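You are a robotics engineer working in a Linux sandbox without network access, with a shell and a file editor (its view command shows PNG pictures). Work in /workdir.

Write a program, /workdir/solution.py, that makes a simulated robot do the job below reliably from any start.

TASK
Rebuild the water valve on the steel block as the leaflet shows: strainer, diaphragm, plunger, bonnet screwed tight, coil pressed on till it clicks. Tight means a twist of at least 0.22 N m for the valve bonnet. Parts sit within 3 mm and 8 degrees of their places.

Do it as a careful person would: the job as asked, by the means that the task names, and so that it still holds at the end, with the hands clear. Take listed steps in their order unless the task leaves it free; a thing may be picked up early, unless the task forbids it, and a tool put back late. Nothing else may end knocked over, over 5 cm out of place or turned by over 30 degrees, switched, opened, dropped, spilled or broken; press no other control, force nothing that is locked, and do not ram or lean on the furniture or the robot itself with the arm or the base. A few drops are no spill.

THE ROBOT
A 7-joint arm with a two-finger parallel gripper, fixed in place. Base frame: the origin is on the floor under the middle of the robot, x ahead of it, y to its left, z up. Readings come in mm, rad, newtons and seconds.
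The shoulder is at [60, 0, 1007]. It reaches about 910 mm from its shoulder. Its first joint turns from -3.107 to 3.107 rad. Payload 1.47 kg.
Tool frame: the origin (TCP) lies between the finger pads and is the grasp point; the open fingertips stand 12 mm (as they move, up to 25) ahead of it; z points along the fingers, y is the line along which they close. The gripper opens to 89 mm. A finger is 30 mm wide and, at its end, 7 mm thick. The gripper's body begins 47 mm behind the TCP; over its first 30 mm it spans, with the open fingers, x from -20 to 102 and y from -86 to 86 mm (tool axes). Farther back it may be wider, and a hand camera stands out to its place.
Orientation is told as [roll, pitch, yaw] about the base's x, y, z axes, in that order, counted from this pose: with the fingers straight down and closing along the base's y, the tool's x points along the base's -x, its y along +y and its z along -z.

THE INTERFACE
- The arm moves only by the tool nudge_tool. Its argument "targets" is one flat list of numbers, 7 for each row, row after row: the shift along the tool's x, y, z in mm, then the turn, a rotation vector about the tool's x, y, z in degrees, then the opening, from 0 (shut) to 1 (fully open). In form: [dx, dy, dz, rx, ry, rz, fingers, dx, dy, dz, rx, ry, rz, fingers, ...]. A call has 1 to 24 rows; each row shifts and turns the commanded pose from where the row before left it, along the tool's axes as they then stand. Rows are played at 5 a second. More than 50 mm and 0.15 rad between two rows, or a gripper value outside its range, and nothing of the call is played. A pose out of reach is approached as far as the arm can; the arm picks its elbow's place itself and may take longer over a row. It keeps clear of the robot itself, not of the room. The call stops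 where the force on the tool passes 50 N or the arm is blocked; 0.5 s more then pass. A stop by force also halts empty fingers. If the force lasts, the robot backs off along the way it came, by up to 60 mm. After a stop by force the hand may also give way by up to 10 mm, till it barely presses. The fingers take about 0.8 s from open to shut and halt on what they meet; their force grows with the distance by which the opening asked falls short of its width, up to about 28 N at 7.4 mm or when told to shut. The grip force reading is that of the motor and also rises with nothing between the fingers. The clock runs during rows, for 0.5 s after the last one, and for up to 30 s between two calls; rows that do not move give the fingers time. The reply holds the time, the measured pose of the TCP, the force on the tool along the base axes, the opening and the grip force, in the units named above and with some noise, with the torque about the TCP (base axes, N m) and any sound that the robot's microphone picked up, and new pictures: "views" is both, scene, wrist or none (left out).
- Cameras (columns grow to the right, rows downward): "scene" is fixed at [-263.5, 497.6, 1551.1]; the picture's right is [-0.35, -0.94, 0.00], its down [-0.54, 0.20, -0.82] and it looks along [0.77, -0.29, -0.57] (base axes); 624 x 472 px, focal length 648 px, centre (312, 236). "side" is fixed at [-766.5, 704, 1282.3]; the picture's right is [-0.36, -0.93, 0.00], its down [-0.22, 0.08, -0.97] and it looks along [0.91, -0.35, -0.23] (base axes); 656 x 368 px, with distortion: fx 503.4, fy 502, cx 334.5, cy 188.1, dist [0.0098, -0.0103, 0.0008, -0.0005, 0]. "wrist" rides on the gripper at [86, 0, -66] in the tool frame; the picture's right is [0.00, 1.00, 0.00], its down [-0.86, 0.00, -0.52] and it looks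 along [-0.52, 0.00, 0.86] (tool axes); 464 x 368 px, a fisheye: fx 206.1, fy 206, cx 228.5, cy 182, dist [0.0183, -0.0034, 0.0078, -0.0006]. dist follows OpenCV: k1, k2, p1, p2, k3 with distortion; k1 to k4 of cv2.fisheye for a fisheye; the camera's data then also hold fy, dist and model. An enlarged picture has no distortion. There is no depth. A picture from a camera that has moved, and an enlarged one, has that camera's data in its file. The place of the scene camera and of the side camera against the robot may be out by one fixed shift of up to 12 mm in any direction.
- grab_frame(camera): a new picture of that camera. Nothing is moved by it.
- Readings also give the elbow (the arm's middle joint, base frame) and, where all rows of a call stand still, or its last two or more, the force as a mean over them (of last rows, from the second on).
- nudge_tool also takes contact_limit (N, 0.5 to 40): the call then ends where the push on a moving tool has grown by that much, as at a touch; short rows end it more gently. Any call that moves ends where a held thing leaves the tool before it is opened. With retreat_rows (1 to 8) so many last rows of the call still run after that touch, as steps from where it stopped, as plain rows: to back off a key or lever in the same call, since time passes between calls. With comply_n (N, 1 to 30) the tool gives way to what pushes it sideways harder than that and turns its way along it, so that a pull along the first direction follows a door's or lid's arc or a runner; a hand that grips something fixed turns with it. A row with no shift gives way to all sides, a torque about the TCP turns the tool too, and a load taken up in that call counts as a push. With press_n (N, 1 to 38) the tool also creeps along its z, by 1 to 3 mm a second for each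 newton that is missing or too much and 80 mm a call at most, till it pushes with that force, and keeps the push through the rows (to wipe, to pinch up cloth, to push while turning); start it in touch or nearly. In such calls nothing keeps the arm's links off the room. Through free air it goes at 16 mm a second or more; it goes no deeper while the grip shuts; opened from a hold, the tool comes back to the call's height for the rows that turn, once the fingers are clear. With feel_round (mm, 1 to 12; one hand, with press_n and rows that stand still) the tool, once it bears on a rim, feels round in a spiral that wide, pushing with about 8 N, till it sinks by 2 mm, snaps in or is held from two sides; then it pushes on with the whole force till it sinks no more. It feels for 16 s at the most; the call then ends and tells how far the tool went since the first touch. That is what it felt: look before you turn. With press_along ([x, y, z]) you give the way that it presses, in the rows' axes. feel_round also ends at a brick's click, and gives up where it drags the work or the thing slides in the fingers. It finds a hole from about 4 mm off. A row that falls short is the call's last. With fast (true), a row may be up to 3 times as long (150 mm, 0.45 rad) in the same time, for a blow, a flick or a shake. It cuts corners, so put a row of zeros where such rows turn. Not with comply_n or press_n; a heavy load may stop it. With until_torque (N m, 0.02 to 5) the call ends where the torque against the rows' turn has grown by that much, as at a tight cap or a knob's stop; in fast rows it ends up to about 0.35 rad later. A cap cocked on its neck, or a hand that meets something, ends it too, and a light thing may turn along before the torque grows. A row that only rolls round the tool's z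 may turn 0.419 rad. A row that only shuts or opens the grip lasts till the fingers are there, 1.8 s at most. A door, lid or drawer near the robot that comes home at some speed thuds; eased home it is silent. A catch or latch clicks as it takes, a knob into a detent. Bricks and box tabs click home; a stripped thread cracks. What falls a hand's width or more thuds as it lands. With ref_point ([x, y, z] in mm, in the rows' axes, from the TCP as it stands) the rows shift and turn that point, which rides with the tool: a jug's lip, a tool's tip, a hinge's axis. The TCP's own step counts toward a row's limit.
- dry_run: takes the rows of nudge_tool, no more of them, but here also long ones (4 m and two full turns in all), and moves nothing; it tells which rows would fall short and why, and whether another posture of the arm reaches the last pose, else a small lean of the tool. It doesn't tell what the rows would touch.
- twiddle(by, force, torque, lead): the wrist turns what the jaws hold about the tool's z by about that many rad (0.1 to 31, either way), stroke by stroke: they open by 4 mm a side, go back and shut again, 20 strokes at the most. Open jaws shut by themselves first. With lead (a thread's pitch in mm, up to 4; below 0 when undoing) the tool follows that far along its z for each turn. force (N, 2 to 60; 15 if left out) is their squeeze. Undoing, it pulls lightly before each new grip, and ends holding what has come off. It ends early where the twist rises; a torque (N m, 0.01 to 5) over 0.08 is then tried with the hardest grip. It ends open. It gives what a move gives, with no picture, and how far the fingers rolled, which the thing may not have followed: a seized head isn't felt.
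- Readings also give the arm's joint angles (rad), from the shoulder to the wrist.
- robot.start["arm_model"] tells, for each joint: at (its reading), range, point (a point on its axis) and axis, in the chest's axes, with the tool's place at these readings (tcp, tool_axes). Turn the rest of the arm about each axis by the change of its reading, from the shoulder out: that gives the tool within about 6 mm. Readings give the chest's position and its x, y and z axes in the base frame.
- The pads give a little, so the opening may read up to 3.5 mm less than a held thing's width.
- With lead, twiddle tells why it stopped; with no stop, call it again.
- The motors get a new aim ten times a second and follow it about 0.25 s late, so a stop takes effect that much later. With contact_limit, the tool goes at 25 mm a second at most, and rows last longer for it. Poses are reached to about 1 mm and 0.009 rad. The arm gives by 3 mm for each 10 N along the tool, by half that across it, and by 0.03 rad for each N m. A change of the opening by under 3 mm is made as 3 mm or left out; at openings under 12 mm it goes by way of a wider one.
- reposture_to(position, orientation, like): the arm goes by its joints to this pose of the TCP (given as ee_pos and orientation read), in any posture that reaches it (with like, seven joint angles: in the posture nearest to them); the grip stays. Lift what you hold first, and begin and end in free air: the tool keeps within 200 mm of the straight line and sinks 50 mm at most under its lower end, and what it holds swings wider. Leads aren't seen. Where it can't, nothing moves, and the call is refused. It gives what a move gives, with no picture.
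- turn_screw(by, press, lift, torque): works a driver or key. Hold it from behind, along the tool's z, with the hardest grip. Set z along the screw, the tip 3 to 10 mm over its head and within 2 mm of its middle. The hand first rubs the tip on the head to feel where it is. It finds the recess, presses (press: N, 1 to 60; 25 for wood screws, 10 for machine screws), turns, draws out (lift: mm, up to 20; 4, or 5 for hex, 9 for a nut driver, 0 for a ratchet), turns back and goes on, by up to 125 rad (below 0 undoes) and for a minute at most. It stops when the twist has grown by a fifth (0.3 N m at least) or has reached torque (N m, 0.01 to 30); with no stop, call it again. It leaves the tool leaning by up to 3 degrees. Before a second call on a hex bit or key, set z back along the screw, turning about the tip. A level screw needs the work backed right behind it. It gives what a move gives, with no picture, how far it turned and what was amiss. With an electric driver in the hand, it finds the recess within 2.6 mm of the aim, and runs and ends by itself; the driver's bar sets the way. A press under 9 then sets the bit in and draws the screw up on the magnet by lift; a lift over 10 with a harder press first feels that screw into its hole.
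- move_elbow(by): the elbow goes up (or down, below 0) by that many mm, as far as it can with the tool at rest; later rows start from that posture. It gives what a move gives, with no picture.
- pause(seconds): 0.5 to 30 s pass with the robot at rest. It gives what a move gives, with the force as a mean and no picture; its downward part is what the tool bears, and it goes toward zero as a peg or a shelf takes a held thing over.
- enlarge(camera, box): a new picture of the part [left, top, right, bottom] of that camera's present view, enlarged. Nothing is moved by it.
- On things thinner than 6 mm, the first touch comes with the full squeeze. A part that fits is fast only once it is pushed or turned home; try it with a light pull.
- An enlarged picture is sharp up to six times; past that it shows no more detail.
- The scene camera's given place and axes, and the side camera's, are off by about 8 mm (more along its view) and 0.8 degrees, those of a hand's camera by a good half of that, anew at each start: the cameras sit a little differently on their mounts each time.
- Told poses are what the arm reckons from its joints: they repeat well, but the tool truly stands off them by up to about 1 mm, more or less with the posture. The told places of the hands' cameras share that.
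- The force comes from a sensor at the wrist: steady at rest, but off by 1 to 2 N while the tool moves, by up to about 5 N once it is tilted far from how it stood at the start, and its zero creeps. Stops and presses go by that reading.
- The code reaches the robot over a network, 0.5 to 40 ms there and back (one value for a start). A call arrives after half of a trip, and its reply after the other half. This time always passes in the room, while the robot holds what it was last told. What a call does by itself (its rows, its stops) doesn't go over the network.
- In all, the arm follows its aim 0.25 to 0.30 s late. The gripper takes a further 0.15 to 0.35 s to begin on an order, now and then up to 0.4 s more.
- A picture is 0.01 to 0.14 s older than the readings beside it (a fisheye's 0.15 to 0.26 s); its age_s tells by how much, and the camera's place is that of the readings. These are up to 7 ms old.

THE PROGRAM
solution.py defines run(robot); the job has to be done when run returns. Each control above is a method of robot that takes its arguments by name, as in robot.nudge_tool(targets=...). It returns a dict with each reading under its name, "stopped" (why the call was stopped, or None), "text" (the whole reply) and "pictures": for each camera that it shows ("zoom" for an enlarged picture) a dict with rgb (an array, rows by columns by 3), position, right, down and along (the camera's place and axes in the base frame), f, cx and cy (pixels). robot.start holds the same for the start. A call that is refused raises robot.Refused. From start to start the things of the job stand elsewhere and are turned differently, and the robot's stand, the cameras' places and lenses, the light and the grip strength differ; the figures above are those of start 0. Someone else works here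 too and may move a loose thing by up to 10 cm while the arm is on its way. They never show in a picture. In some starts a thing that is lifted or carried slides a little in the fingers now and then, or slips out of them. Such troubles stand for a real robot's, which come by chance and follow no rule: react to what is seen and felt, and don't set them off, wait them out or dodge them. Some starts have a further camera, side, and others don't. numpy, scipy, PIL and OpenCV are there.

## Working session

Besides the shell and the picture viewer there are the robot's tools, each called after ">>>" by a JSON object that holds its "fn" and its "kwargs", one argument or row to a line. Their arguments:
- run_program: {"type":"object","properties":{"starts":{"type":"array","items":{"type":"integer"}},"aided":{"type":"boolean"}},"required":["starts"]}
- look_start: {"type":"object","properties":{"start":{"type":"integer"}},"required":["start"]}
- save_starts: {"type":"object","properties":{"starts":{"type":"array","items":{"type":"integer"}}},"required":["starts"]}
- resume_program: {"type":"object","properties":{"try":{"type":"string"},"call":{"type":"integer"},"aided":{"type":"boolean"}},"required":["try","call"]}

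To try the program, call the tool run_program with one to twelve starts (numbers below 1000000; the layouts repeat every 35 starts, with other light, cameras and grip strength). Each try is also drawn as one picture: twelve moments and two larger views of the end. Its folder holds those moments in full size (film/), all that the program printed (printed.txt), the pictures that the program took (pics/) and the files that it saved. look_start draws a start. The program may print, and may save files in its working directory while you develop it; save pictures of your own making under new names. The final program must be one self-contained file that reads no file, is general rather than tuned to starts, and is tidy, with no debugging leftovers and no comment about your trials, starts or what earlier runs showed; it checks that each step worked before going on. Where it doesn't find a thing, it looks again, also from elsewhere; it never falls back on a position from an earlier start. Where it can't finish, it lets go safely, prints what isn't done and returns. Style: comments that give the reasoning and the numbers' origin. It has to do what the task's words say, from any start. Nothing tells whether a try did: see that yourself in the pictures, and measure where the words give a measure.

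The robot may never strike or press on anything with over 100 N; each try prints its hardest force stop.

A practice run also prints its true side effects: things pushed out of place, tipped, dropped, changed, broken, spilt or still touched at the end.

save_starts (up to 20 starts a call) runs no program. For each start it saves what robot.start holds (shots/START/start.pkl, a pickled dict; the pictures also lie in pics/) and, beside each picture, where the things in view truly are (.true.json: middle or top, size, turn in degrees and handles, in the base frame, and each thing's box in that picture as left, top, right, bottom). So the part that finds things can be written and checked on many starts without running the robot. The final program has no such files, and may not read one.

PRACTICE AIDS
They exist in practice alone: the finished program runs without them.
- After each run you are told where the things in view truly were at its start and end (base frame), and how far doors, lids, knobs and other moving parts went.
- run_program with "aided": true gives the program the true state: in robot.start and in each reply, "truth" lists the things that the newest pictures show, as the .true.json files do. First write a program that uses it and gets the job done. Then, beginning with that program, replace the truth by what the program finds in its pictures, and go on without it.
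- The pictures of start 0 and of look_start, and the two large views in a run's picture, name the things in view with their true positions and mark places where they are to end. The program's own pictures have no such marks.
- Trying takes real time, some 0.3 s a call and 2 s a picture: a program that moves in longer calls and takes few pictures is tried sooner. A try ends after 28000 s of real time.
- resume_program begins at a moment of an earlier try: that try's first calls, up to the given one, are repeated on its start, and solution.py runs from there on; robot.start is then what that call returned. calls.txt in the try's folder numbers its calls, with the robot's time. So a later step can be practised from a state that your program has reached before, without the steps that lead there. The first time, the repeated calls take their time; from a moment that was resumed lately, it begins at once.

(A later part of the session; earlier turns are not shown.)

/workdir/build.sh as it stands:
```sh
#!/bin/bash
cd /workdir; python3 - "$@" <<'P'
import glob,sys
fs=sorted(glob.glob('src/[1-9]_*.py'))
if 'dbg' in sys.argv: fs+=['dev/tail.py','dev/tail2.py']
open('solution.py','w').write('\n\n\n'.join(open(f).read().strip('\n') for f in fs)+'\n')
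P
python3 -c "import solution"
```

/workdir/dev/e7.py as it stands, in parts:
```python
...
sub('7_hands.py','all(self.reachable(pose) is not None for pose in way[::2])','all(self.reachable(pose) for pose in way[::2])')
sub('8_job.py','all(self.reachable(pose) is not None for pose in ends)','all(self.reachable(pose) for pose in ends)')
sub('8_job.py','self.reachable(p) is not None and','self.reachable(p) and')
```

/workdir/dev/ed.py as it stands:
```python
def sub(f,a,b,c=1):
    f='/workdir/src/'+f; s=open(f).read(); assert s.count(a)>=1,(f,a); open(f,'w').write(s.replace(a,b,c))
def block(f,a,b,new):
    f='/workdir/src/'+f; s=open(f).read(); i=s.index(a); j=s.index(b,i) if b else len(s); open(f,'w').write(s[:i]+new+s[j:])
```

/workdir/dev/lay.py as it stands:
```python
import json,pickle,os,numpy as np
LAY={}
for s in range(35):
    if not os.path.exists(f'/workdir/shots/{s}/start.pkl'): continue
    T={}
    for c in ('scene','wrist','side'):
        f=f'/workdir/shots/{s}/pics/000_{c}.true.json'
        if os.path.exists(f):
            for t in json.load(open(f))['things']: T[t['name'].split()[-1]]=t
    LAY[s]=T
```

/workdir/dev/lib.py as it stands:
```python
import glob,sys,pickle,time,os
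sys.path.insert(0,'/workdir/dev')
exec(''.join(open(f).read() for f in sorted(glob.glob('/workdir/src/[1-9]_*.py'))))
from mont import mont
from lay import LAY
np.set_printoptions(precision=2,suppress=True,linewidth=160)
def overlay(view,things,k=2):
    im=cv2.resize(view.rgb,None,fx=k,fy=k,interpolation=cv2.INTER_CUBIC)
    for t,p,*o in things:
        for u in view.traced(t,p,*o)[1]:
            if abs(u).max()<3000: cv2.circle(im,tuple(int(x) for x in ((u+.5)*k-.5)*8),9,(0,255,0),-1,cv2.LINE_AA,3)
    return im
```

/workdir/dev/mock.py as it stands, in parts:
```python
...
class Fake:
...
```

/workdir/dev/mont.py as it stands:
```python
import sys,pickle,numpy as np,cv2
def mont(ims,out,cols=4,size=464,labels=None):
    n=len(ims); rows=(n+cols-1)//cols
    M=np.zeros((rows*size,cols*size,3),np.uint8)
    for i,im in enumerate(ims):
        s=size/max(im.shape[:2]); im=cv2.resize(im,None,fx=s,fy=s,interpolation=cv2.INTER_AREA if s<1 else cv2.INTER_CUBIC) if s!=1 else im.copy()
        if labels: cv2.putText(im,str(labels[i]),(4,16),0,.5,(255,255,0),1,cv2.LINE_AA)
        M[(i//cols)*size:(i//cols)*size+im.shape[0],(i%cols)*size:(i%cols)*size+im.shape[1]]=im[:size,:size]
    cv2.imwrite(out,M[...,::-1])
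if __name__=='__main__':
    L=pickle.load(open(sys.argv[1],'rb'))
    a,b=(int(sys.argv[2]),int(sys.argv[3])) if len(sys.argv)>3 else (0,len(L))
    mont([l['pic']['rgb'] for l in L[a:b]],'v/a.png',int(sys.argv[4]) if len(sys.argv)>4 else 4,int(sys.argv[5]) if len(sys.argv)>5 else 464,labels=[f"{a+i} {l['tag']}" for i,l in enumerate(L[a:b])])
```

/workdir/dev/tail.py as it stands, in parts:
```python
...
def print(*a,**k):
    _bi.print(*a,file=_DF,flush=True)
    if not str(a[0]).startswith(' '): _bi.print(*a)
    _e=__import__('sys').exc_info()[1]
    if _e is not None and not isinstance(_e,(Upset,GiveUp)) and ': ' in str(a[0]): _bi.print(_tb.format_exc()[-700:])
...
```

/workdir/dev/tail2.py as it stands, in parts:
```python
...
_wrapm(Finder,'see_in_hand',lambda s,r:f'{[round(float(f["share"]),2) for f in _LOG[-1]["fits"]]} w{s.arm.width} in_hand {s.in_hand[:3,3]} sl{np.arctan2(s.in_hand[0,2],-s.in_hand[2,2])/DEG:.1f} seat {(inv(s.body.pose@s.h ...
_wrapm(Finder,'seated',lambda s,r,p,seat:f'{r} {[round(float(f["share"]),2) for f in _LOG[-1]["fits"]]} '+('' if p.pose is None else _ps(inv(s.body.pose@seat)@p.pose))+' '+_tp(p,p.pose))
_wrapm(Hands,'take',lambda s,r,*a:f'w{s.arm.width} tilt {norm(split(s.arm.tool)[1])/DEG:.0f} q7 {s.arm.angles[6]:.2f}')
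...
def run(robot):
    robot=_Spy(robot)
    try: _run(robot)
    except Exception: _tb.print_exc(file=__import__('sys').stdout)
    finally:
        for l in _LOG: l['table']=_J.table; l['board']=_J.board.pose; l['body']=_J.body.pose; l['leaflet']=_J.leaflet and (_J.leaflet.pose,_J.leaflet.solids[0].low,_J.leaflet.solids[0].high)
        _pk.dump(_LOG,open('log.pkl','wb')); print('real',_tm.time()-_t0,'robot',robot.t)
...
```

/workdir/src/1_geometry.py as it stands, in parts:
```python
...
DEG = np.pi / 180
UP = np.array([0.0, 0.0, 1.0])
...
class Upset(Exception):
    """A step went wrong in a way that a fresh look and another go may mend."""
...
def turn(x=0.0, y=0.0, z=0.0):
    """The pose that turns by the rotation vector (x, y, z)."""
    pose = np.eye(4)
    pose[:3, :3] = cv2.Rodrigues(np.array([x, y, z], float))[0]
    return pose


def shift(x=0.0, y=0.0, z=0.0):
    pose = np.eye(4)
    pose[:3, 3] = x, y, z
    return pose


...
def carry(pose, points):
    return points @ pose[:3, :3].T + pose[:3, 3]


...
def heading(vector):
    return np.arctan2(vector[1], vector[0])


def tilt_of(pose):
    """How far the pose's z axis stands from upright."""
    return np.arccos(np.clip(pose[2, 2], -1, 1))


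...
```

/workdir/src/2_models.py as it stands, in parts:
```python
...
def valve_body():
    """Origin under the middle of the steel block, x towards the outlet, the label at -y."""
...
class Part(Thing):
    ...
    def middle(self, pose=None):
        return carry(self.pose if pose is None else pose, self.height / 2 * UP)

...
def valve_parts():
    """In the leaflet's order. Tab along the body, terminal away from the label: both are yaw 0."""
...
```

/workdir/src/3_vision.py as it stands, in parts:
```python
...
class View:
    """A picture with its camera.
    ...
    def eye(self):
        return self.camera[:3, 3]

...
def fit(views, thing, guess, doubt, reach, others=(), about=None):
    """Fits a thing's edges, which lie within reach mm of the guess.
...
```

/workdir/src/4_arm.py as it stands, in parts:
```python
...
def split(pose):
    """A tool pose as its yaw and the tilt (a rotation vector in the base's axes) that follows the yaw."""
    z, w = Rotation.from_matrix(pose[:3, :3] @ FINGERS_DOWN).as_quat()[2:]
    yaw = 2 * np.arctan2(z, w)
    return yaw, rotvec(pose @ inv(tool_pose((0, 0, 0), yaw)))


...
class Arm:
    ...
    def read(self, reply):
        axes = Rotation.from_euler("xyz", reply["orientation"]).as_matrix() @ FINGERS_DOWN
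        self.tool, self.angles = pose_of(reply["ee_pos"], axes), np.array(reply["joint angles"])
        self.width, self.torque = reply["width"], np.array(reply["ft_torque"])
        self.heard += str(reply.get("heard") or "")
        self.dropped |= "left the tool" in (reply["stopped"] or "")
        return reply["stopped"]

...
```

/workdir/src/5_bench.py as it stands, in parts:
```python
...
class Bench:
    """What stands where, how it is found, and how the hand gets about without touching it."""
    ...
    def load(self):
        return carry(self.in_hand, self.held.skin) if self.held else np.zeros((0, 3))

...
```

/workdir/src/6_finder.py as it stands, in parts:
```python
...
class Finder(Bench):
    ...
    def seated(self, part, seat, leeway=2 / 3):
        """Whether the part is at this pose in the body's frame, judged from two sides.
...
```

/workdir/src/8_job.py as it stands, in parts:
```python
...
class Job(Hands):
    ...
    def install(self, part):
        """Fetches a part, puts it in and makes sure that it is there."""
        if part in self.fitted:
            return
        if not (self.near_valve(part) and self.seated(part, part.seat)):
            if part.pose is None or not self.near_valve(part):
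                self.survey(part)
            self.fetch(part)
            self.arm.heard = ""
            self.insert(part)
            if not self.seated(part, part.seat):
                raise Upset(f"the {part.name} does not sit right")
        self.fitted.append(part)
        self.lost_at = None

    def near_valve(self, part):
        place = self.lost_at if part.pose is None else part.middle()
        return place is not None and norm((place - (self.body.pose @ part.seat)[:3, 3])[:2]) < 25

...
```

View /workdir/v/a.png

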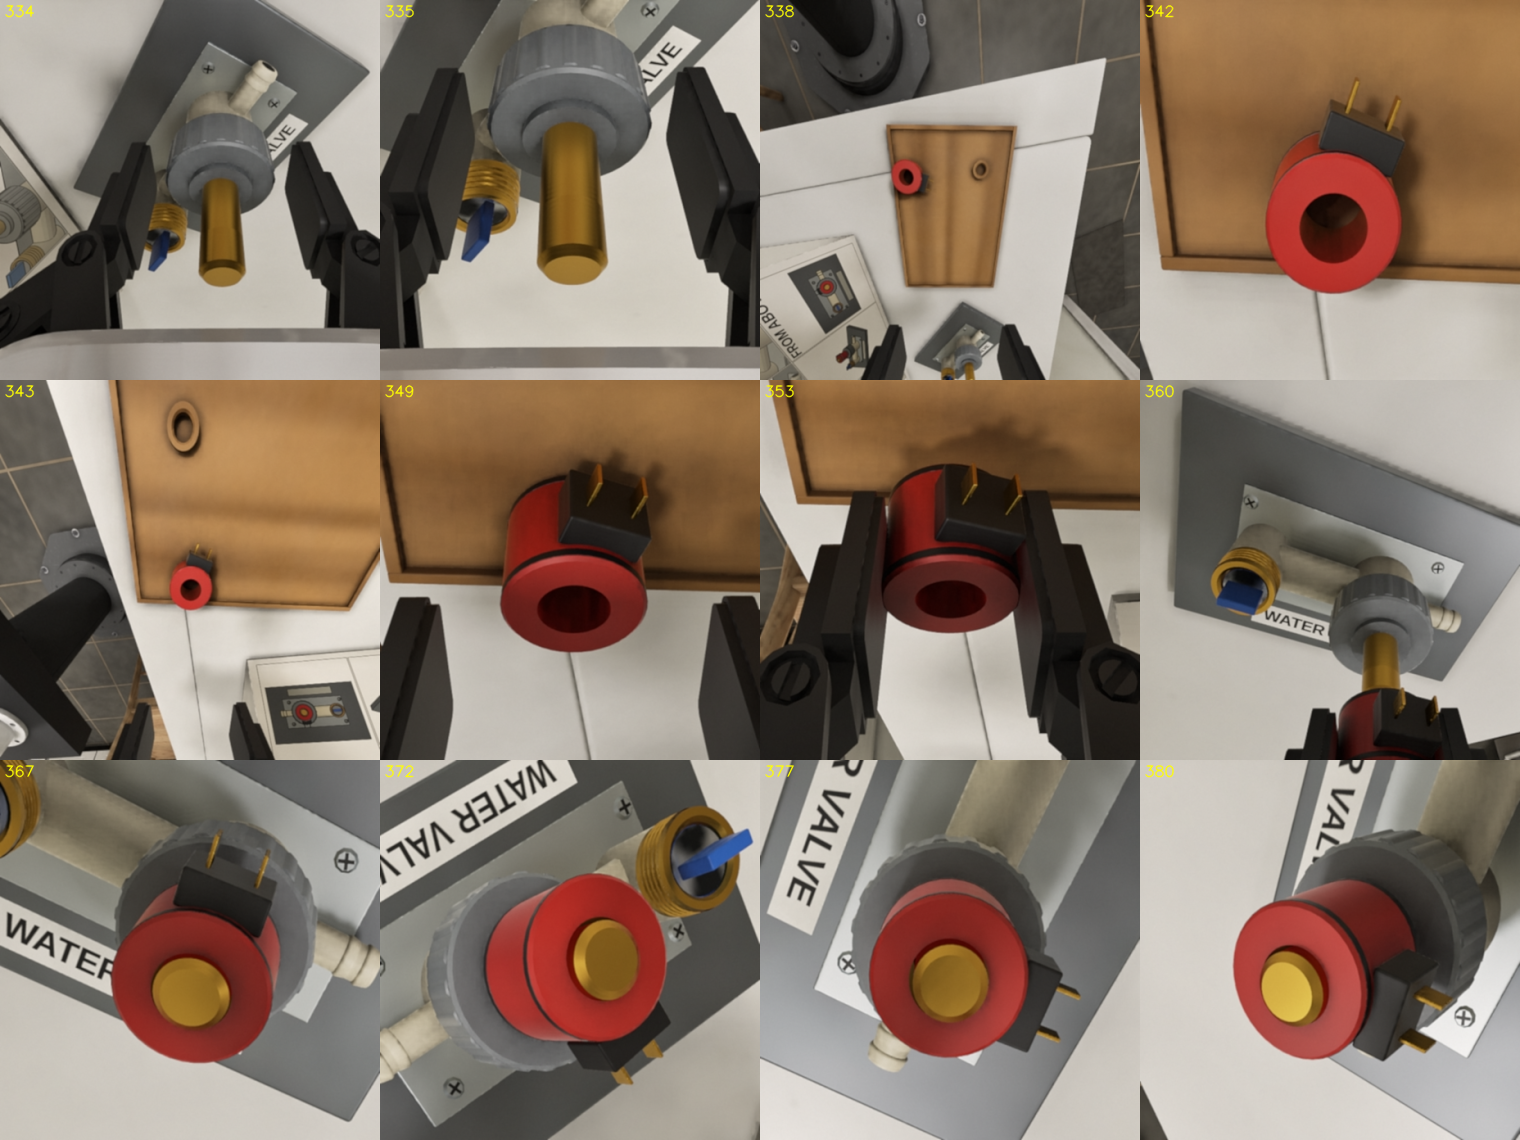

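```bash
cd /workdir/dev && cat > pm.py <<'P'
import cv2,sys,glob,os
from mont import mont
fs=sorted(glob.glob(f'/workdir/runs/{sys.argv[1]}/pics/*_zoom.png'))[int(sys.argv[2]):int(sys.argv[3])]
c=int(sys.argv[4]) if len(sys.argv)>4 else 6
mont([cv2.imread(f)[...,::-1] for f in fs],sys.argv[5] if len(sys.argv)>5 else '/workdir/v/a.png',c,1500//c,labels=[f'{int(sys.argv[2])+i}:'+os.path.basename(f)[:3] for i,f in enumerate(fs)])
P
python3 pm.py 028_start40 7 49 7 && python3 pm.py 028_start41 20 55 7 /workdir/v/b.png && echo ok
```

```text
ok
```

View /workdir/v/a.png

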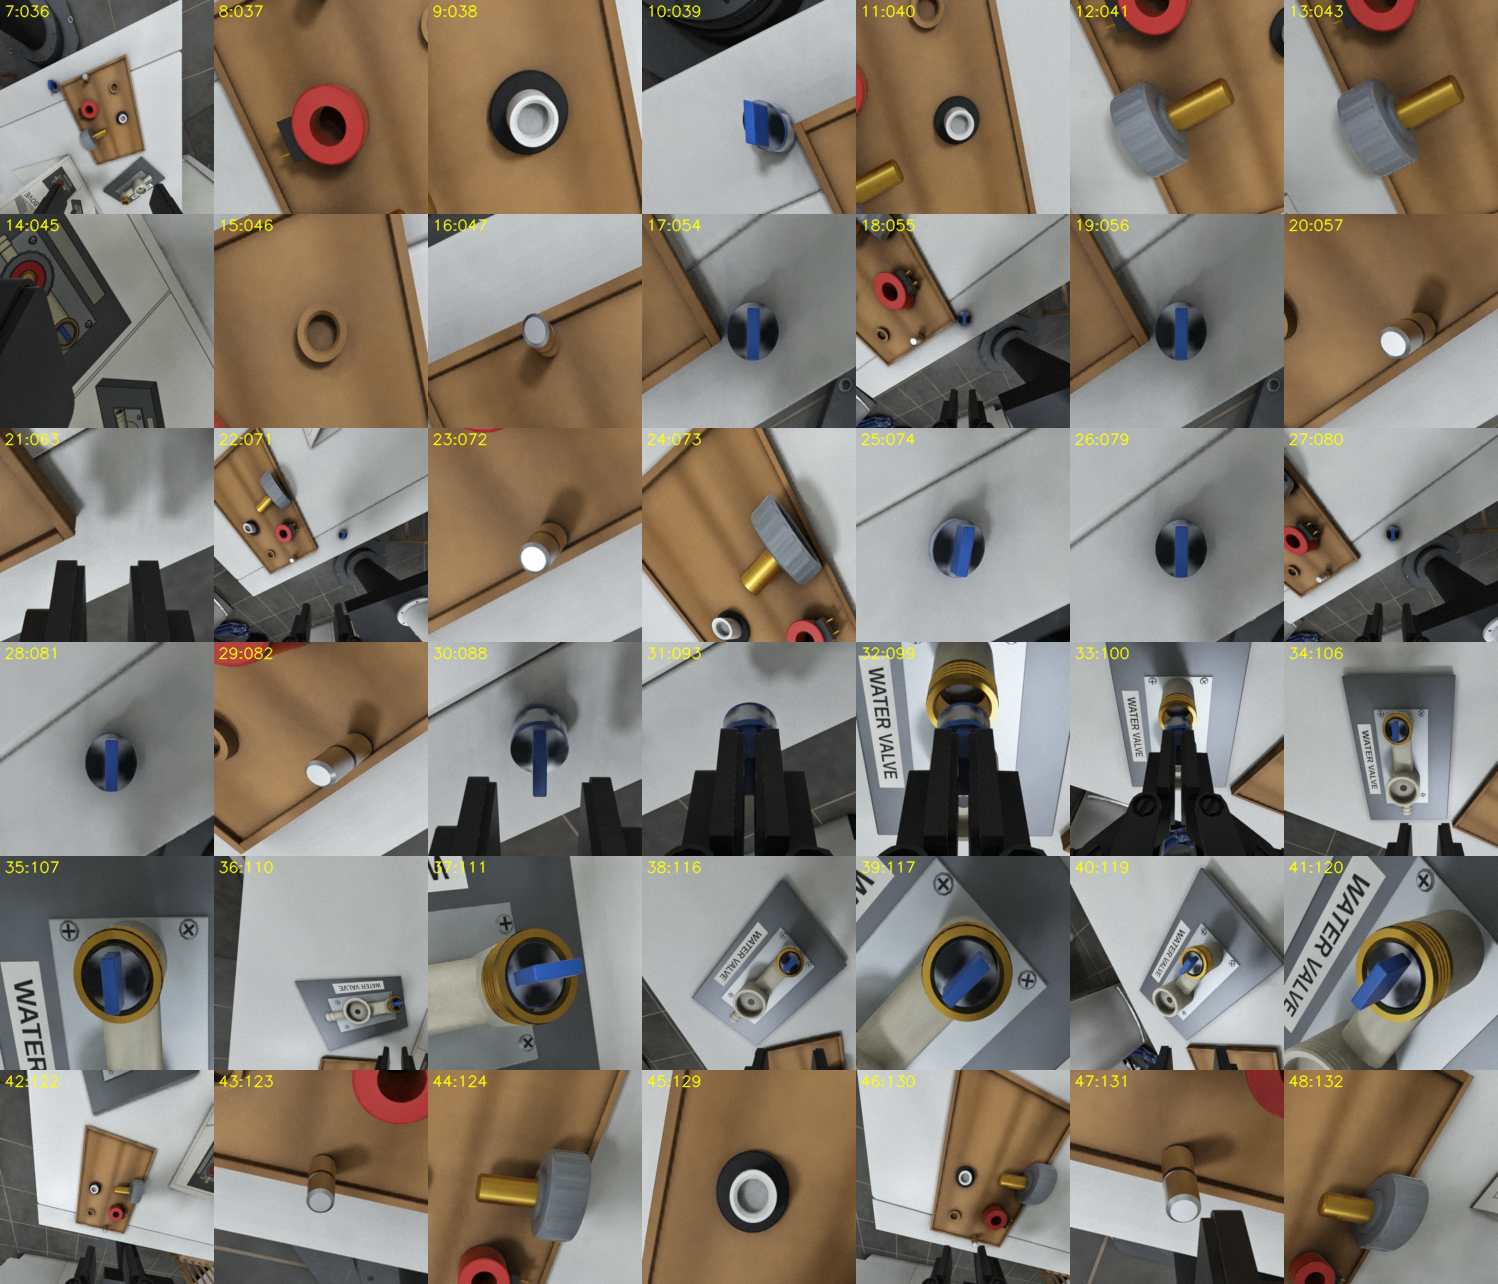

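View /workdir/v/b.png

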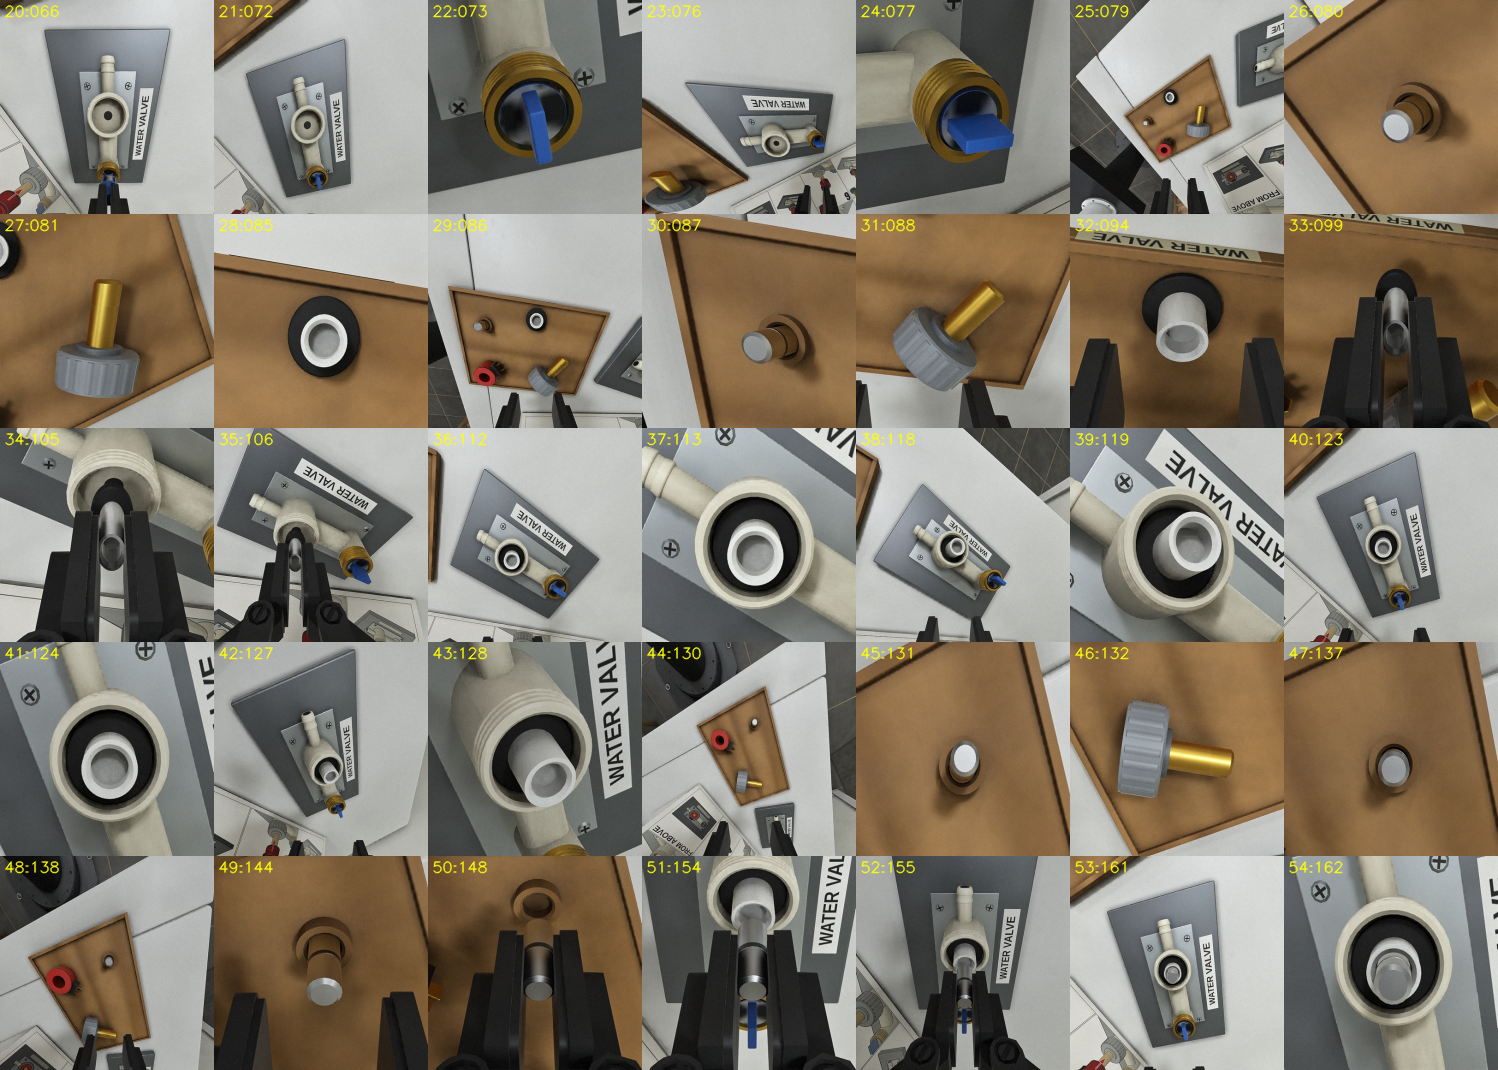

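```bash
cd /workdir/dev && python3 - <<'P'
from ed import *
sub('8_job.py','''        if not (self.near_valve(part) and self.seated(part, part.seat)):
''','''        leeway = 1 / 2 if part.repeat else 2 / 3  # a keyed part may still turn a little in later steps
        if not (self.near_valve(part) and self.seated(part, part.seat, leeway)):
''')
sub('8_job.py','''            if not self.seated(part, part.seat):
                raise Upset(f"the {part.name} does not sit right")''','''            if not self.seated(part, part.seat, leeway):
                raise Upset(f"the {part.name} does not sit right")''')
P
cd /workdir && ./build.sh dbg && echo built
```

```text
built
```

>>> {"fn": "run_program", "kwargs": {
  "starts": [38,40,41,68,69],
  "aided": true
}}

```text
start 38: the program ran to its end; ended at 235 s after 170 calls; force stops 0; side effects: none; picture: runs/029_start38/film.png
truly, at the start (base frame, mm): water valve body middle [721.0, 209.0, 778.0], turned 137.0 degrees; inlet strainer middle [539.0, 317.0, 759.0], turned 1.0 degrees; valve diaphragm middle [491.0, 273.0, 768.0], turned -25.0 degrees; valve plunger middle [418.0, 237.0, 772.0], turned 79.0 degrees; valve bonnet middle [511.0, 193.0, 781.0], turned -13.0 degrees; solenoid coil middle [430.0, 189.0, 772.0], turned -27.0 degrees; valve parts board middle [488.0, 226.0, 757.0], turned 171.0 degrees
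truly, at the end (base frame, mm): water valve body middle [721.0, 209.0, 778.0], turned 137.0 degrees; inlet strainer middle [752.0, 181.0, 805.0], turned 137.0 degrees; valve diaphragm middle [491.0, 273.0, 768.0], turned -25.0 degrees; valve plunger middle [418.0, 237.0, 772.0], turned 79.0 degrees; valve bonnet middle [511.0, 193.0, 781.0], turned -13.0 degrees; solenoid coil middle [430.0, 189.0, 772.0], turned -27.0 degrees; water valve leaflet middle [691.0, -19.0, 883.0], turned -180.0 degrees; valve parts board middle [488.0, 226.0, 757.0], turned 171.0 degrees; carrot top middle [497.0, -218.0, 762.0], turned -150.0 degrees; lemon peel middle [535.0, -240.0, 763.0], turned 90.0 degrees; scrap saucer middle [510.0, -240.0, 760.0], turned 0.0 degrees; celery stub middle [498.0, -260.0, 762.0], turned -30.0 degrees
truly, parts that move: pizza box lid flap turns from 90 (shut) to 0 (open) degrees: 0 at the start, 0 to 0 on the way, 0 at the end
ast):
  File "solution.py", line 1883, in rebuild
    step()
    ~~~~^^
  File "solution.py", line 1699, in install
    if not (self.near_valve(part) and self.seated(part, part.seat, leeway)):
                                      ~~~~~~~~~~~^^^^^^^^^^^^^^^^^^^^^^^^^
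  File "solution.py", line 1967, in g
    print(f'  [{self.robot.t:.0f}s pic {len(_LOG)} cpu {_tm.process_time()-t:.1f}] {name}',*[x.name for x in a if hasattr(x,'name')],fmt(self,r,*a) if fmt else '')
                                                                                                                                     ~~~^^^^^^^^^^^
TypeError: <lambda>() takes 4 positional arguments but 5 were given

fit the strainer: <lambda>() takes 4 positional arguments but 5 were given
 recent call last):
  File "solution.py", line 1883, in rebuild
    step()
    ~~~~^^
  File "solution.py", line 1699, in install
    if not (self.near_valve(part) and self.seated(part, part.seat, leeway)):
                                      ~~~~~~~~~~~^^^^^^^^^^^^^^^^^^^^^^^^^
  File "solution.py", line 1967, in g
    print(f'  [{self.robot.t:.0f}s pic {len(_LOG)} cpu {_tm.process_time()-t:.1f}] {name}',*[x.name for x in a if hasattr(x,'name')],fmt(self,r,*a) if fmt else '')
                                                                                                                                     ~~~^^^^^^^^^^^
TypeError: <lambda>() takes 4 positional arguments but 5 were given

fit the strainer: <lambda>() takes 4 positional arguments but 5 were given
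 recent call last):
  File "solution.py", line 1883, in rebuild
    step()
    ~~~~^^
  File "solution.py", line 1699, in install
    if not (self.near_valve(part) and self.seated(part, part.seat, leeway)):
                                      ~~~~~~~~~~~^^^^^^^^^^^^^^^^^^^^^^^^^
  File "solution.py", line 1967, in g
    print(f'  [{self.robot.t:.0f}s pic {len(_LOG)} cpu {_tm.process_time()-t:.1f}] {name}',*[x.name for x in a if hasattr(x,'name')],fmt(self,r,*a) if fmt else '')
                                                                                                                                     ~~~^^^^^^^^^^^
TypeError: <lambda>() takes 4 positional arguments but 5 were given

Stopped: 10 attempts to fit the strainer failed. Not done: fit the strainer, fit the diaphragm, fit the plunger, fit the bonnet, screw the bonnet tight, fit the coil, press the coil home, check the result, take the hand away.
real 225.0229196548462 robot 235.0

start 40: the program ran to its end; ended at 214 s after 152 calls; force stops 0; side effects: none; picture: runs/029_start40/film.png
truly, at the start (base frame, mm): water valve body middle [702.0, 293.0, 778.0], turned 120.0 degrees; inlet strainer middle [392.0, 199.0, 763.0], turned 149.0 degrees; valve diaphragm middle [495.0, 314.0, 768.0], turned -180.0 degrees; valve plunger middle [404.0, 269.0, 772.0], turned 156.0 degrees; valve bonnet middle [510.0, 245.0, 781.0], turned 98.0 degrees; solenoid coil middle [455.0, 251.0, 772.0], turned -180.0 degrees; valve parts board middle [495.0, 280.0, 757.0], turned -180.0 degrees
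truly, at the end (base frame, mm): water valve body middle [702.0, 293.0, 778.0], turned 120.0 degrees; inlet strainer middle [723.0, 257.0, 805.0], turned 120.0 degrees; valve diaphragm middle [495.0, 314.0, 768.0], turned -180.0 degrees; valve plunger middle [404.0, 269.0, 772.0], turned 156.0 degrees; valve bonnet middle [510.0, 245.0, 781.0], turned 98.0 degrees; solenoid coil middle [455.0, 251.0, 772.0], turned -180.0 degrees; water valve leaflet middle [746.0, 44.0, 883.0], turned 178.0 degrees; valve parts board middle [495.0, 280.0, 757.0], turned -180.0 degrees; dish sponge middle [783.0, -166.0, 766.0]; carrot top middle [497.0, -168.0, 762.0], turned -150.0 degrees; lemon peel middle [535.0, -190.0, 763.0], turned 90.0 degrees; scrap saucer middle [510.0, -190.0, 760.0], turned 0.0 degrees
truly, parts that move: pizza box lid flap turns from 90 (shut) to 0 (open) degrees: 0 at the start, 0 to 0 on the way, 0 at the end; pizza box left lid wing turns from 90 (shut) to 0 (open) degrees: 0 at the start, 0 to 0 on the way, 0 at the end; pizza box lid turns from 90 (shut) to 0 (open) degrees: 0 at the start, 0 to 0 on the way, 0 at the end
st):
  File "solution.py", line 1883, in rebuild
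    step()
    ~~~~^^
  File "solution.py", line 1699, in install
    if not (self.near_valve(part) and self.seated(part, part.seat, leeway)):
                                      ~~~~~~~~~~~^^^^^^^^^^^^^^^^^^^^^^^^^
  File "solution.py", line 1967, in g
    print(f'  [{self.robot.t:.0f}s pic {len(_LOG)} cpu {_tm.process_time()-t:.1f}] {name}',*[x.name for x in a if hasattr(x,'name')],fmt(self,r,*a) if fmt else '')
                                                                                                                                     ~~~^^^^^^^^^^^
TypeError: <lambda>() takes 4 positional arguments but 5 were given

fit the strainer: <lambda>() takes 4 positional arguments but 5 were given
 recent call last):
  File "solution.py", line 1883, in rebuild
    step()
    ~~~~^^
  File "solution.py", line 1699, in install
    if not (self.near_valve(part) and self.seated(part, part.seat, leeway)):
                                      ~~~~~~~~~~~^^^^^^^^^^^^^^^^^^^^^^^^^
  File "solution.py", line 1967, in g
    print(f'  [{self.robot.t:.0f}s pic {len(_LOG)} cpu {_tm.process_time()-t:.1f}] {name}',*[x.name for x in a if hasattr(x,'name')],fmt(self,r,*a) if fmt else '')
                                                                                                                                     ~~~^^^^^^^^^^^
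TypeError: <lambda>() takes 4 positional arguments but 5 were given

fit the strainer: <lambda>() takes 4 positional arguments but 5 were given
 recent call last):
  File "solution.py", line 1883, in rebuild
    step()
    ~~~~^^
  File "solution.py", line 1699, in install
    if not (self.near_valve(part) and self.seated(part, part.seat, leeway)):
                                      ~~~~~~~~~~~^^^^^^^^^^^^^^^^^^^^^^^^^
  File "solution.py", line 1967, in g
    print(f'  [{self.robot.t:.0f}s pic {len(_LOG)} cpu {_tm.process_time()-t:.1f}] {name}',*[x.name for x in a if hasattr(x,'name')],fmt(self,r,*a) if fmt else '')
                                                                                                                                     ~~~^^^^^^^^^^^
TypeError: <lambda>() takes 4 positional arguments but 5 were given

Stopped: 10 attempts to fit the strainer failed. Not done: fit the strainer, fit the diaphragm, fit the plunger, fit the bonnet, screw the bonnet tight, fit the coil, press the coil home, check the result, take the hand away.
real 207.22096157073975 robot 214.4

start 41: the program ran to its end; ended at 268 s after 193 calls; force stops 0; side effects: none; picture: runs/029_start41/film.png
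truly, at the start (base frame, mm): water valve body middle [712.0, 124.0, 778.0], turned 167.0 degrees; inlet strainer middle [556.0, 160.0, 771.0], turned 179.0 degrees; valve diaphragm middle [502.0, 177.0, 768.0], turned -105.0 degrees; valve plunger middle [434.0, 163.0, 772.0], turned 179.0 degrees; valve bonnet middle [532.0, 112.0, 781.0], turned 57.0 degrees; solenoid coil middle [436.0, 96.0, 772.0], turned -55.0 degrees
truly, at the end (base frame, mm): water valve body middle [712.0, 124.0, 778.0], turned 167.0 degrees; inlet strainer middle [753.0, 114.0, 805.0], turned 166.0 degrees; valve diaphragm middle [502.0, 177.0, 768.0], turned -105.0 degrees; valve plunger middle [434.0, 163.0, 772.0], turned 179.0 degrees; valve bonnet middle [497.0, 111.0, 775.0], turned -26.0 degrees; solenoid coil middle [436.0, 96.0, 772.0], turned -55.0 degrees; water valve leaflet middle [710.0, -85.0, 883.0], turned -174.0 degrees; valve parts board middle [493.0, 128.0, 757.0], turned 179.0 degrees; carrot top middle [497.0, -318.0, 762.0], turned -150.0 degrees; lemon peel middle [535.0, -340.0, 763.0], turned 90.0 degrees
truly, parts that move: pizza box lid flap turns from 90 (shut) to 0 (open) degrees: 0 at the start, 0 to 0 on the way, 0 at the end; spray bottle trigger turns from 0 (shut) to 20 (open) degrees: -0 at the start, -0 to -0 on the way, -0 at the end
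ast):
  File "solution.py", line 1883, in rebuild
    step()
    ~~~~^^
  File "solution.py", line 1699, in install
    if not (self.near_valve(part) and self.seated(part, part.seat, leeway)):
                                      ~~~~~~~~~~~^^^^^^^^^^^^^^^^^^^^^^^^^
  File "solution.py", line 1967, in g
    print(f'  [{self.robot.t:.0f}s pic {len(_LOG)} cpu {_tm.process_time()-t:.1f}] {name}',*[x.name for x in a if hasattr(x,'name')],fmt(self,r,*a) if fmt else '')
                                                                                                                                     ~~~^^^^^^^^^^^
TypeError: <lambda>() takes 4 positional arguments but 5 were given

fit the strainer: <lambda>() takes 4 positional arguments but 5 were given
 recent call last):
  File "solution.py", line 1883, in rebuild
    step()
    ~~~~^^
  File "solution.py", line 1699, in install
    if not (self.near_valve(part) and self.seated(part, part.seat, leeway)):
                                      ~~~~~~~~~~~^^^^^^^^^^^^^^^^^^^^^^^^^
  File "solution.py", line 1967, in g
    print(f'  [{self.robot.t:.0f}s pic {len(_LOG)} cpu {_tm.process_time()-t:.1f}] {name}',*[x.name for x in a if hasattr(x,'name')],fmt(self,r,*a) if fmt else '')
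                                                                                                                                     ~~~^^^^^^^^^^^
TypeError: <lambda>() takes 4 positional arguments but 5 were given

fit the strainer: <lambda>() takes 4 positional arguments but 5 were given
 recent call last):
  File "solution.py", line 1883, in rebuild
    step()
    ~~~~^^
  File "solution.py", line 1699, in install
    if not (self.near_valve(part) and self.seated(part, part.seat, leeway)):
                                      ~~~~~~~~~~~^^^^^^^^^^^^^^^^^^^^^^^^^
  File "solution.py", line 1967, in g
    print(f'  [{self.robot.t:.0f}s pic {len(_LOG)} cpu {_tm.process_time()-t:.1f}] {name}',*[x.name for x in a if hasattr(x,'name')],fmt(self,r,*a) if fmt else '')
                                                                                                                                     ~~~^^^^^^^^^^^
TypeError: <lambda>() takes 4 positional arguments but 5 were given

Stopped: 10 attempts to fit the strainer failed. Not done: fit the strainer, fit the diaphragm, fit the plunger, fit the bonnet, screw the bonnet tight, fit the coil, press the coil home, check the result, take the hand away.
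real 257.8972623348236 robot 268.1

start 68: the simulator could not run this start; take another

start 69: the program ran to its end; ended at 299 s after 215 calls; force stops 0; side effects: none; picture: runs/029_start69/film.png
truly, at the start (base frame, mm): water valve body middle [728.0, 217.0, 778.0], turned 62.0 degrees; inlet strainer middle [373.0, 91.0, 759.0], turned 137.0 degrees; valve diaphragm middle [497.0, 217.0, 768.0], turned -177.0 degrees; valve plunger middle [420.0, 195.0, 772.0], turned 88.0 degrees; valve bonnet middle [545.0, 157.0, 786.0], turned -177.0 degrees; solenoid coil middle [460.0, 152.0, 772.0], turned -177.0 degrees; valve parts board middle [499.0, 183.0, 757.0], turned -177.0 degrees
truly, at the end (base frame, mm): water valve body middle [783.0, 212.0, 778.0], turned 59.0 degrees; inlet strainer middle [762.0, 176.0, 805.0], turned 60.0 degrees; valve diaphragm middle [497.0, 217.0, 768.0], turned -177.0 degrees; valve plunger middle [420.0, 195.0, 772.0], turned 88.0 degrees; valve bonnet middle [545.0, 157.0, 786.0], turned -177.0 degrees; solenoid coil middle [460.0, 152.0, 772.0], turned -177.0 degrees; water valve leaflet middle [671.0, -51.0, 883.0], turned -176.0 degrees; valve parts board middle [499.0, 183.0, 757.0], turned -177.0 degrees; carrot top middle [497.0, -268.0, 762.0], turned -150.0 degrees; lemon peel middle [535.0, -290.0, 763.0], turned 90.0 degrees
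truly, parts that move: pizza box lid flap turns from 90 (shut) to 0 (open) degrees: 0 at the start, 0 to 0 on the way, 0 at the end; pizza box lid turns from 90 (shut) to 0 (open) degrees: 0 at the start, 0 to 0 on the way, 0 at the end; pizza box left lid wing turns from 90 (shut) to 0 (open) degrees: 0 at the start, 0 to 0 on the way, 0 at the end; spray bottle trigger turns from 0 (shut) to 20 (open) degrees: -0 at the start, -0 to -0 on the way, -0 at the end
ast):
  File "solution.py", line 1883, in rebuild
    step()
    ~~~~^^
  File "solution.py", line 1699, in install
    if not (self.near_valve(part) and self.seated(part, part.seat, leeway)):
                                      ~~~~~~~~~~~^^^^^^^^^^^^^^^^^^^^^^^^^
  File "solution.py", line 1967, in g
    print(f'  [{self.robot.t:.0f}s pic {len(_LOG)} cpu {_tm.process_time()-t:.1f}] {name}',*[x.name for x in a if hasattr(x,'name')],fmt(self,r,*a) if fmt else '')
                                                                                                                                     ~~~^^^^^^^^^^^
TypeError: <lambda>() takes 4 positional arguments but 5 were given

fit the strainer: <lambda>() takes 4 positional arguments but 5 were given
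 recent call last):
  File "solution.py", line 1883, in rebuild
    step()
    ~~~~^^
  File "solution.py", line 1699, in install
    if not (self.near_valve(part) and self.seated(part, part.seat, leeway)):
                                      ~~~~~~~~~~~^^^^^^^^^^^^^^^^^^^^^^^^^
  File "solution.py", line 1967, in g
    print(f'  [{self.robot.t:.0f}s pic {len(_LOG)} cpu {_tm.process_time()-t:.1f}] {name}',*[x.name for x in a if hasattr(x,'name')],fmt(self,r,*a) if fmt else '')
                                                                                                                                     ~~~^^^^^^^^^^^
TypeError: <lambda>() takes 4 positional arguments but 5 were given

fit the strainer: <lambda>() takes 4 positional arguments but 5 were given
 recent call last):
  File "solution.py", line 1883, in rebuild
    step()
    ~~~~^^
  File "solution.py", line 1699, in install
    if not (self.near_valve(part) and self.seated(part, part.seat, leeway)):
                                      ~~~~~~~~~~~^^^^^^^^^^^^^^^^^^^^^^^^^
  File "solution.py", line 1967, in g
    print(f'  [{self.robot.t:.0f}s pic {len(_LOG)} cpu {_tm.process_time()-t:.1f}] {name}',*[x.name for x in a if hasattr(x,'name')],fmt(self,r,*a) if fmt else '')
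                                                                                                                                     ~~~^^^^^^^^^^^
TypeError: <lambda>() takes 4 positional arguments but 5 were given

Stopped: 10 attempts to fit the strainer failed. Not done: fit the strainer, fit the diaphragm, fit the plunger, fit the bonnet, screw the bonnet tight, fit the coil, press the coil home, check the result, take the hand away.
real 250.1165542602539 robot 298.6
```

```bash
cd /workdir/dev && sed -i 's/lambda s,r,p,seat:f/lambda s,r,p,seat,*a:f/' tail.py tail2.py && grep -n "p,seat" tail*.py | cut -c1-90 && cd .. && ./build.sh dbg && cd dev && cat > mdbg.py <<'P'
# smoke test of the debug build itself in the mock
src=open('/workdir/dev/mock.py').read().split("if __name__=='__main__':")[0]
exec(src)
import os; os.makedirs('/tmp/md',exist_ok=True); os.chdir('/tmp/md')
exec(open('/workdir/dev/tail.py').read()+'\n'+open('/workdir/dev/tail2.py').read())
f=Fake(1); _T.update({n:dict(centre=[0,0,0],yaw=0,tilt=0) for n in 'strainer diaphragm plunger bonnet coil'.split()})
Bench.map_obstacles=lambda s,p:None
rb=Job.read_bonnet; Job.read_bonnet=lambda s,b:(rb(s,b)[0],0.)
run(f)
P
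timeout 300 python3 -u mdbg.py 2>&1 | tail -8 | cut -c1-200
python3 - <<'P'
exec(open('/workdir/dev/lib.py').read())
for n in 38,40,41,69:
    L=pickle.load(open(f'/workdir/runs/029_start{n}/log.pkl','rb'))
    for i,l in enumerate(L):
        F=[f for f in l['fits'] if f['name']=='strainer']
        if len(F)==3 and F[0]['doubt'][3]==.06:
            b=max(F,key=lambda f:f['share']); home=F[0]['guess']; off=inv(home)@b['pose']
            print(n,i,[round(f['share'],2) for f in F],carry(off,13.2*UP)-13.2*UP,f'tilt {tilt_of(off)/DEG:.1f} yaw {heading(b["pose"][:3,0])/DEG:.1f}')
P
```

```text
tail2.py:18:_wrapm(Finder,'seated',lambda s,r,p,seat,*a:f'{r} {[round(float(f["share"]),2)
The valve is rebuilt.
real 38.65774750709534 robot 358.49999999999085
38 41 [np.float64(0.82), np.float64(0.83), np.float64(0.37)] [-0.42 -0.16  0.24] tilt 1.2 yaw 137.1
38 45 [np.float64(0.83), np.float64(0.81), np.float64(0.65)] [-0.24  0.04  0.22] tilt 0.1 yaw 136.9
38 49 [np.float64(0.79), np.float64(0.79), np.float64(0.53)] [ 0.08 -0.17 -0.11] tilt 0.4 yaw -43.5
38 53 [np.float64(0.87), np.float64(0.87), np.float64(0.63)] [-0.19  0.08  0.35] tilt 0.2 yaw 136.4
38 57 [np.float64(0.75), np.float64(0.76), np.float64(0.54)] [-0.1   0.46 -0.73] tilt 0.9 yaw 137.2
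38 61 [np.float64(0.7), np.float64(0.72), np.float64(0.43)] [-0.34  0.27  1.08] tilt 0.7 yaw 136.4
38 65 [np.float64(0.84), np.float64(0.83), np.float64(0.6)] [ 0.35 -0.07 -0.09] tilt 0.1 yaw -43.7
38 69 [np.float64(0.89), np.float64(0.89), np.float64(0.64)] [-0.26  0.31  0.18] tilt 0.5 yaw 136.4
38 73 [np.float64(0.8), np.float64(0.82), np.float64(0.58)] [-0.19  0.13  0.24] tilt 0.4 yaw 136.3
38 77 [np.float64(0.87), np.float64(0.87), np.float64(0.52)] [-0.3   0.4   0.18] tilt 0.2 yaw 137.6
40 33 [np.float64(0.57), np.float64(0.49), np.float64(0.32)] [ 0.11  0.54 -0.57] tilt 1.3 yaw -89.7
40 37 [np.float64(0.82), np.float64(0.82), np.float64(0.54)] [0.08 0.56 0.18] tilt 0.9 yaw -60.4
40 41 [np.float64(0.76), np.float64(0.78), np.float64(0.6)] [-0.43 -0.64  0.15] tilt 0.8 yaw 119.5
40 45 [np.float64(0.63), np.float64(0.65), np.float64(0.62)] [-0.5  -0.15  0.72] tilt 0.7 yaw 120.3
40 49 [np.float64(0.59), np.float64(0.62), np.float64(0.52)] [-0.18 -0.52  0.37] tilt 2.2 yaw 119.9
40 53 [np.float64(0.82), np.float64(0.82), np.float64(0.59)] [-0.18 -0.64  0.24] tilt 0.6 yaw 119.6
40 57 [np.float64(0.77), np.float64(0.76), np.float64(0.59)] [-0.53 -0.45  0.12] tilt 0.4 yaw 119.7
40 61 [np.float64(0.81), np.float64(0.84), np.float64(0.79)] [-0.24 -0.6   0.2 ] tilt 0.2 yaw 118.8
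40 65 [np.float64(0.8), np.float64(0.81), np.float64(0.65)] [0.04 0.51 0.14] tilt 0.3 yaw -61.3
40 69 [np.float64(0.78), np.float64(0.76), np.float64(0.81)] [ 0.03 -0.63  1.34] tilt 0.1 yaw 119.3
41 49 [np.float64(0.73), np.float64(0.7), np.float64(0.56)] [ 0.35 -0.17 -0.46] tilt 0.7 yaw -13.8
41 53 [np.float64(0.82), np.float64(0.82), np.float64(0.65)] [-0.13  0.16  0.04] tilt 0.8 yaw 166.7
41 57 [np.float64(0.79), np.float64(0.79), np.float64(0.58)] [-0.04  0.33  0.44] tilt 0.5 yaw 166.7
41 61 [np.float64(0.87), np.float64(0.87), np.float64(0.55)] [ 0.05 -0.46  0.04] tilt 0.8 yaw -13.6
41 65 [np.float64(0.8), np.float64(0.82), np.float64(0.84)] [ 0.25 -0.5   1.64] tilt 0.3 yaw -14.6
41 69 [np.float64(0.89), np.float64(0.9), np.float64(0.83)] [ 0.1  -0.49  0.24] tilt 0.4 yaw -13.8
41 73 [np.float64(0.9), np.float64(0.91), np.float64(0.74)] [0.03 0.52 0.19] tilt 0.5 yaw 166.4
41 77 [np.float64(0.86), np.float64(0.85), np.float64(0.87)] [ 0.12 -0.42  1.3 ] tilt 0.6 yaw -13.7
41 81 [np.float64(0.91), np.float64(0.91), np.float64(0.8)] [ 0.09 -0.48 -0.27] tilt 0.4 yaw -14.0
69 47 [np.float64(0.87), np.float64(0.87), np.float64(0.57)] [ 0.56  0.07 -0.3 ] tilt 0.4 yaw 59.3
69 51 [np.float64(0.81), np.float64(0.81), np.float64(0.5)] [0.3  0.17 0.46] tilt 0.6 yaw 59.9
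69 55 [np.float64(0.86), np.float64(0.86), np.float64(0.52)] [0.16 0.11 0.53] tilt 0.8 yaw 59.8
69 59 [np.float64(0.87), np.float64(0.88), np.float64(0.87)] [ 0.22 -0.01  0.73] tilt 1.0 yaw 60.4
69 63 [np.float64(0.87), np.float64(0.91), np.float64(0.46)] [ 0.6   0.17 -0.13] tilt 0.7 yaw 59.5
69 67 [np.float64(0.85), np.float64(0.88), np.float64(0.6)] [ 0.32  0.12 -0.02] tilt 0.1 yaw 60.0
69 71 [np.float64(0.84), np.float64(0.84), np.float64(0.84)] [ 0.16 -0.04  0.78] tilt 1.0 yaw 60.4
69 75 [np.float64(0.88), np.float64(0.87), np.float64(0.71)] [0.41 0.1  0.22] tilt 0.4 yaw 59.8
69 79 [np.float64(0.81), np.float64(0.81), np.float64(0.5)] [0.27 0.06 0.69] tilt 0.9 yaw 60.0
69 83 [np.float64(0.8), np.float64(0.85), np.float64(0.52)] [0.18 0.1  0.48] tilt 0.7 yaw 59.8
```

```bash
cd /workdir/dev && cat > t30.py <<'P'
exec(open('/workdir/dev/lib.py').read())
import json
def pic(run,n):
    p=json.load(open(f'/workdir/runs/{run}/pics/{n:03d}_zoom.json')); p['rgb']=cv2.imread(f'/workdir/runs/{run}/pics/{n:03d}_zoom.png')[...,::-1].copy(); return p
L=pickle.load(open('/workdir/runs/029_start41/log.pkl','rb')); mend=L[-1]['mend']
body=valve_body(); body.pose=L[-1]['body'].copy(); part=valve_parts()[1]; ims=[]
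for grp in ((112,113,118,119),(123,124,127,128)):
    views=[]
    for b,p in (grp[:2],grp[2:]):
        v=View(pic('028_start41',b),mend); before=body.pose
        pose,sh=fit([v],body,body.pose,[1.5,1.5,.3,0,0,.01],2.5); body.pose=shift(*pose[:2,3],body.pose[2,3])@turn(z=heading(pose[:3,0])); print('body',sh,body.pose[:3,3])
        for w in views: w.told=body.pose@inv(before)@w.told
        views.append(View(pic('028_start41',p),mend))
    home=body.pose@part.seat
    for rise in 0,3,7:
        pose,sh=fit(views,part,shift(z=rise)@home,[2,2,2,.06,.06,.1],2.5,[body]); off=inv(home)@pose
        print(rise,round(sh,2),part.middle(off)-part.middle(np.eye(4)),tilt_of(off)/DEG)
        if rise<7: ims+=[overlay(v,[(part,pose,[body])]) for v in views]
mont(ims,'/workdir/v/a.png',4,380)
P
python3 t30.py
```

```text
body 0.7476992301375078 [711.35 124.82 749.72]
body 0.6673538961777441 [711.63 124.34 749.72]
0 0.65 [-0.6   0.22 -0.28] 0.47676741653082405
3 0.75 [-0.61  0.01  2.42] 1.3288409296165775
7 0.7 [-0.71 -0.09  3.89] 0.731689617030848
body 0.7315120808426218 [711.8  124.07 749.72]
body 0.7374576420288886 [712.2  123.85 749.72]
0 0.92 [-0.51  0.27 -0.47] 0.28814316184789773
3 0.68 [-0.2   0.26  1.71] 0.5517722227765516
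7 0.56 [0.14 0.27 5.58] 2.449841897270002
```

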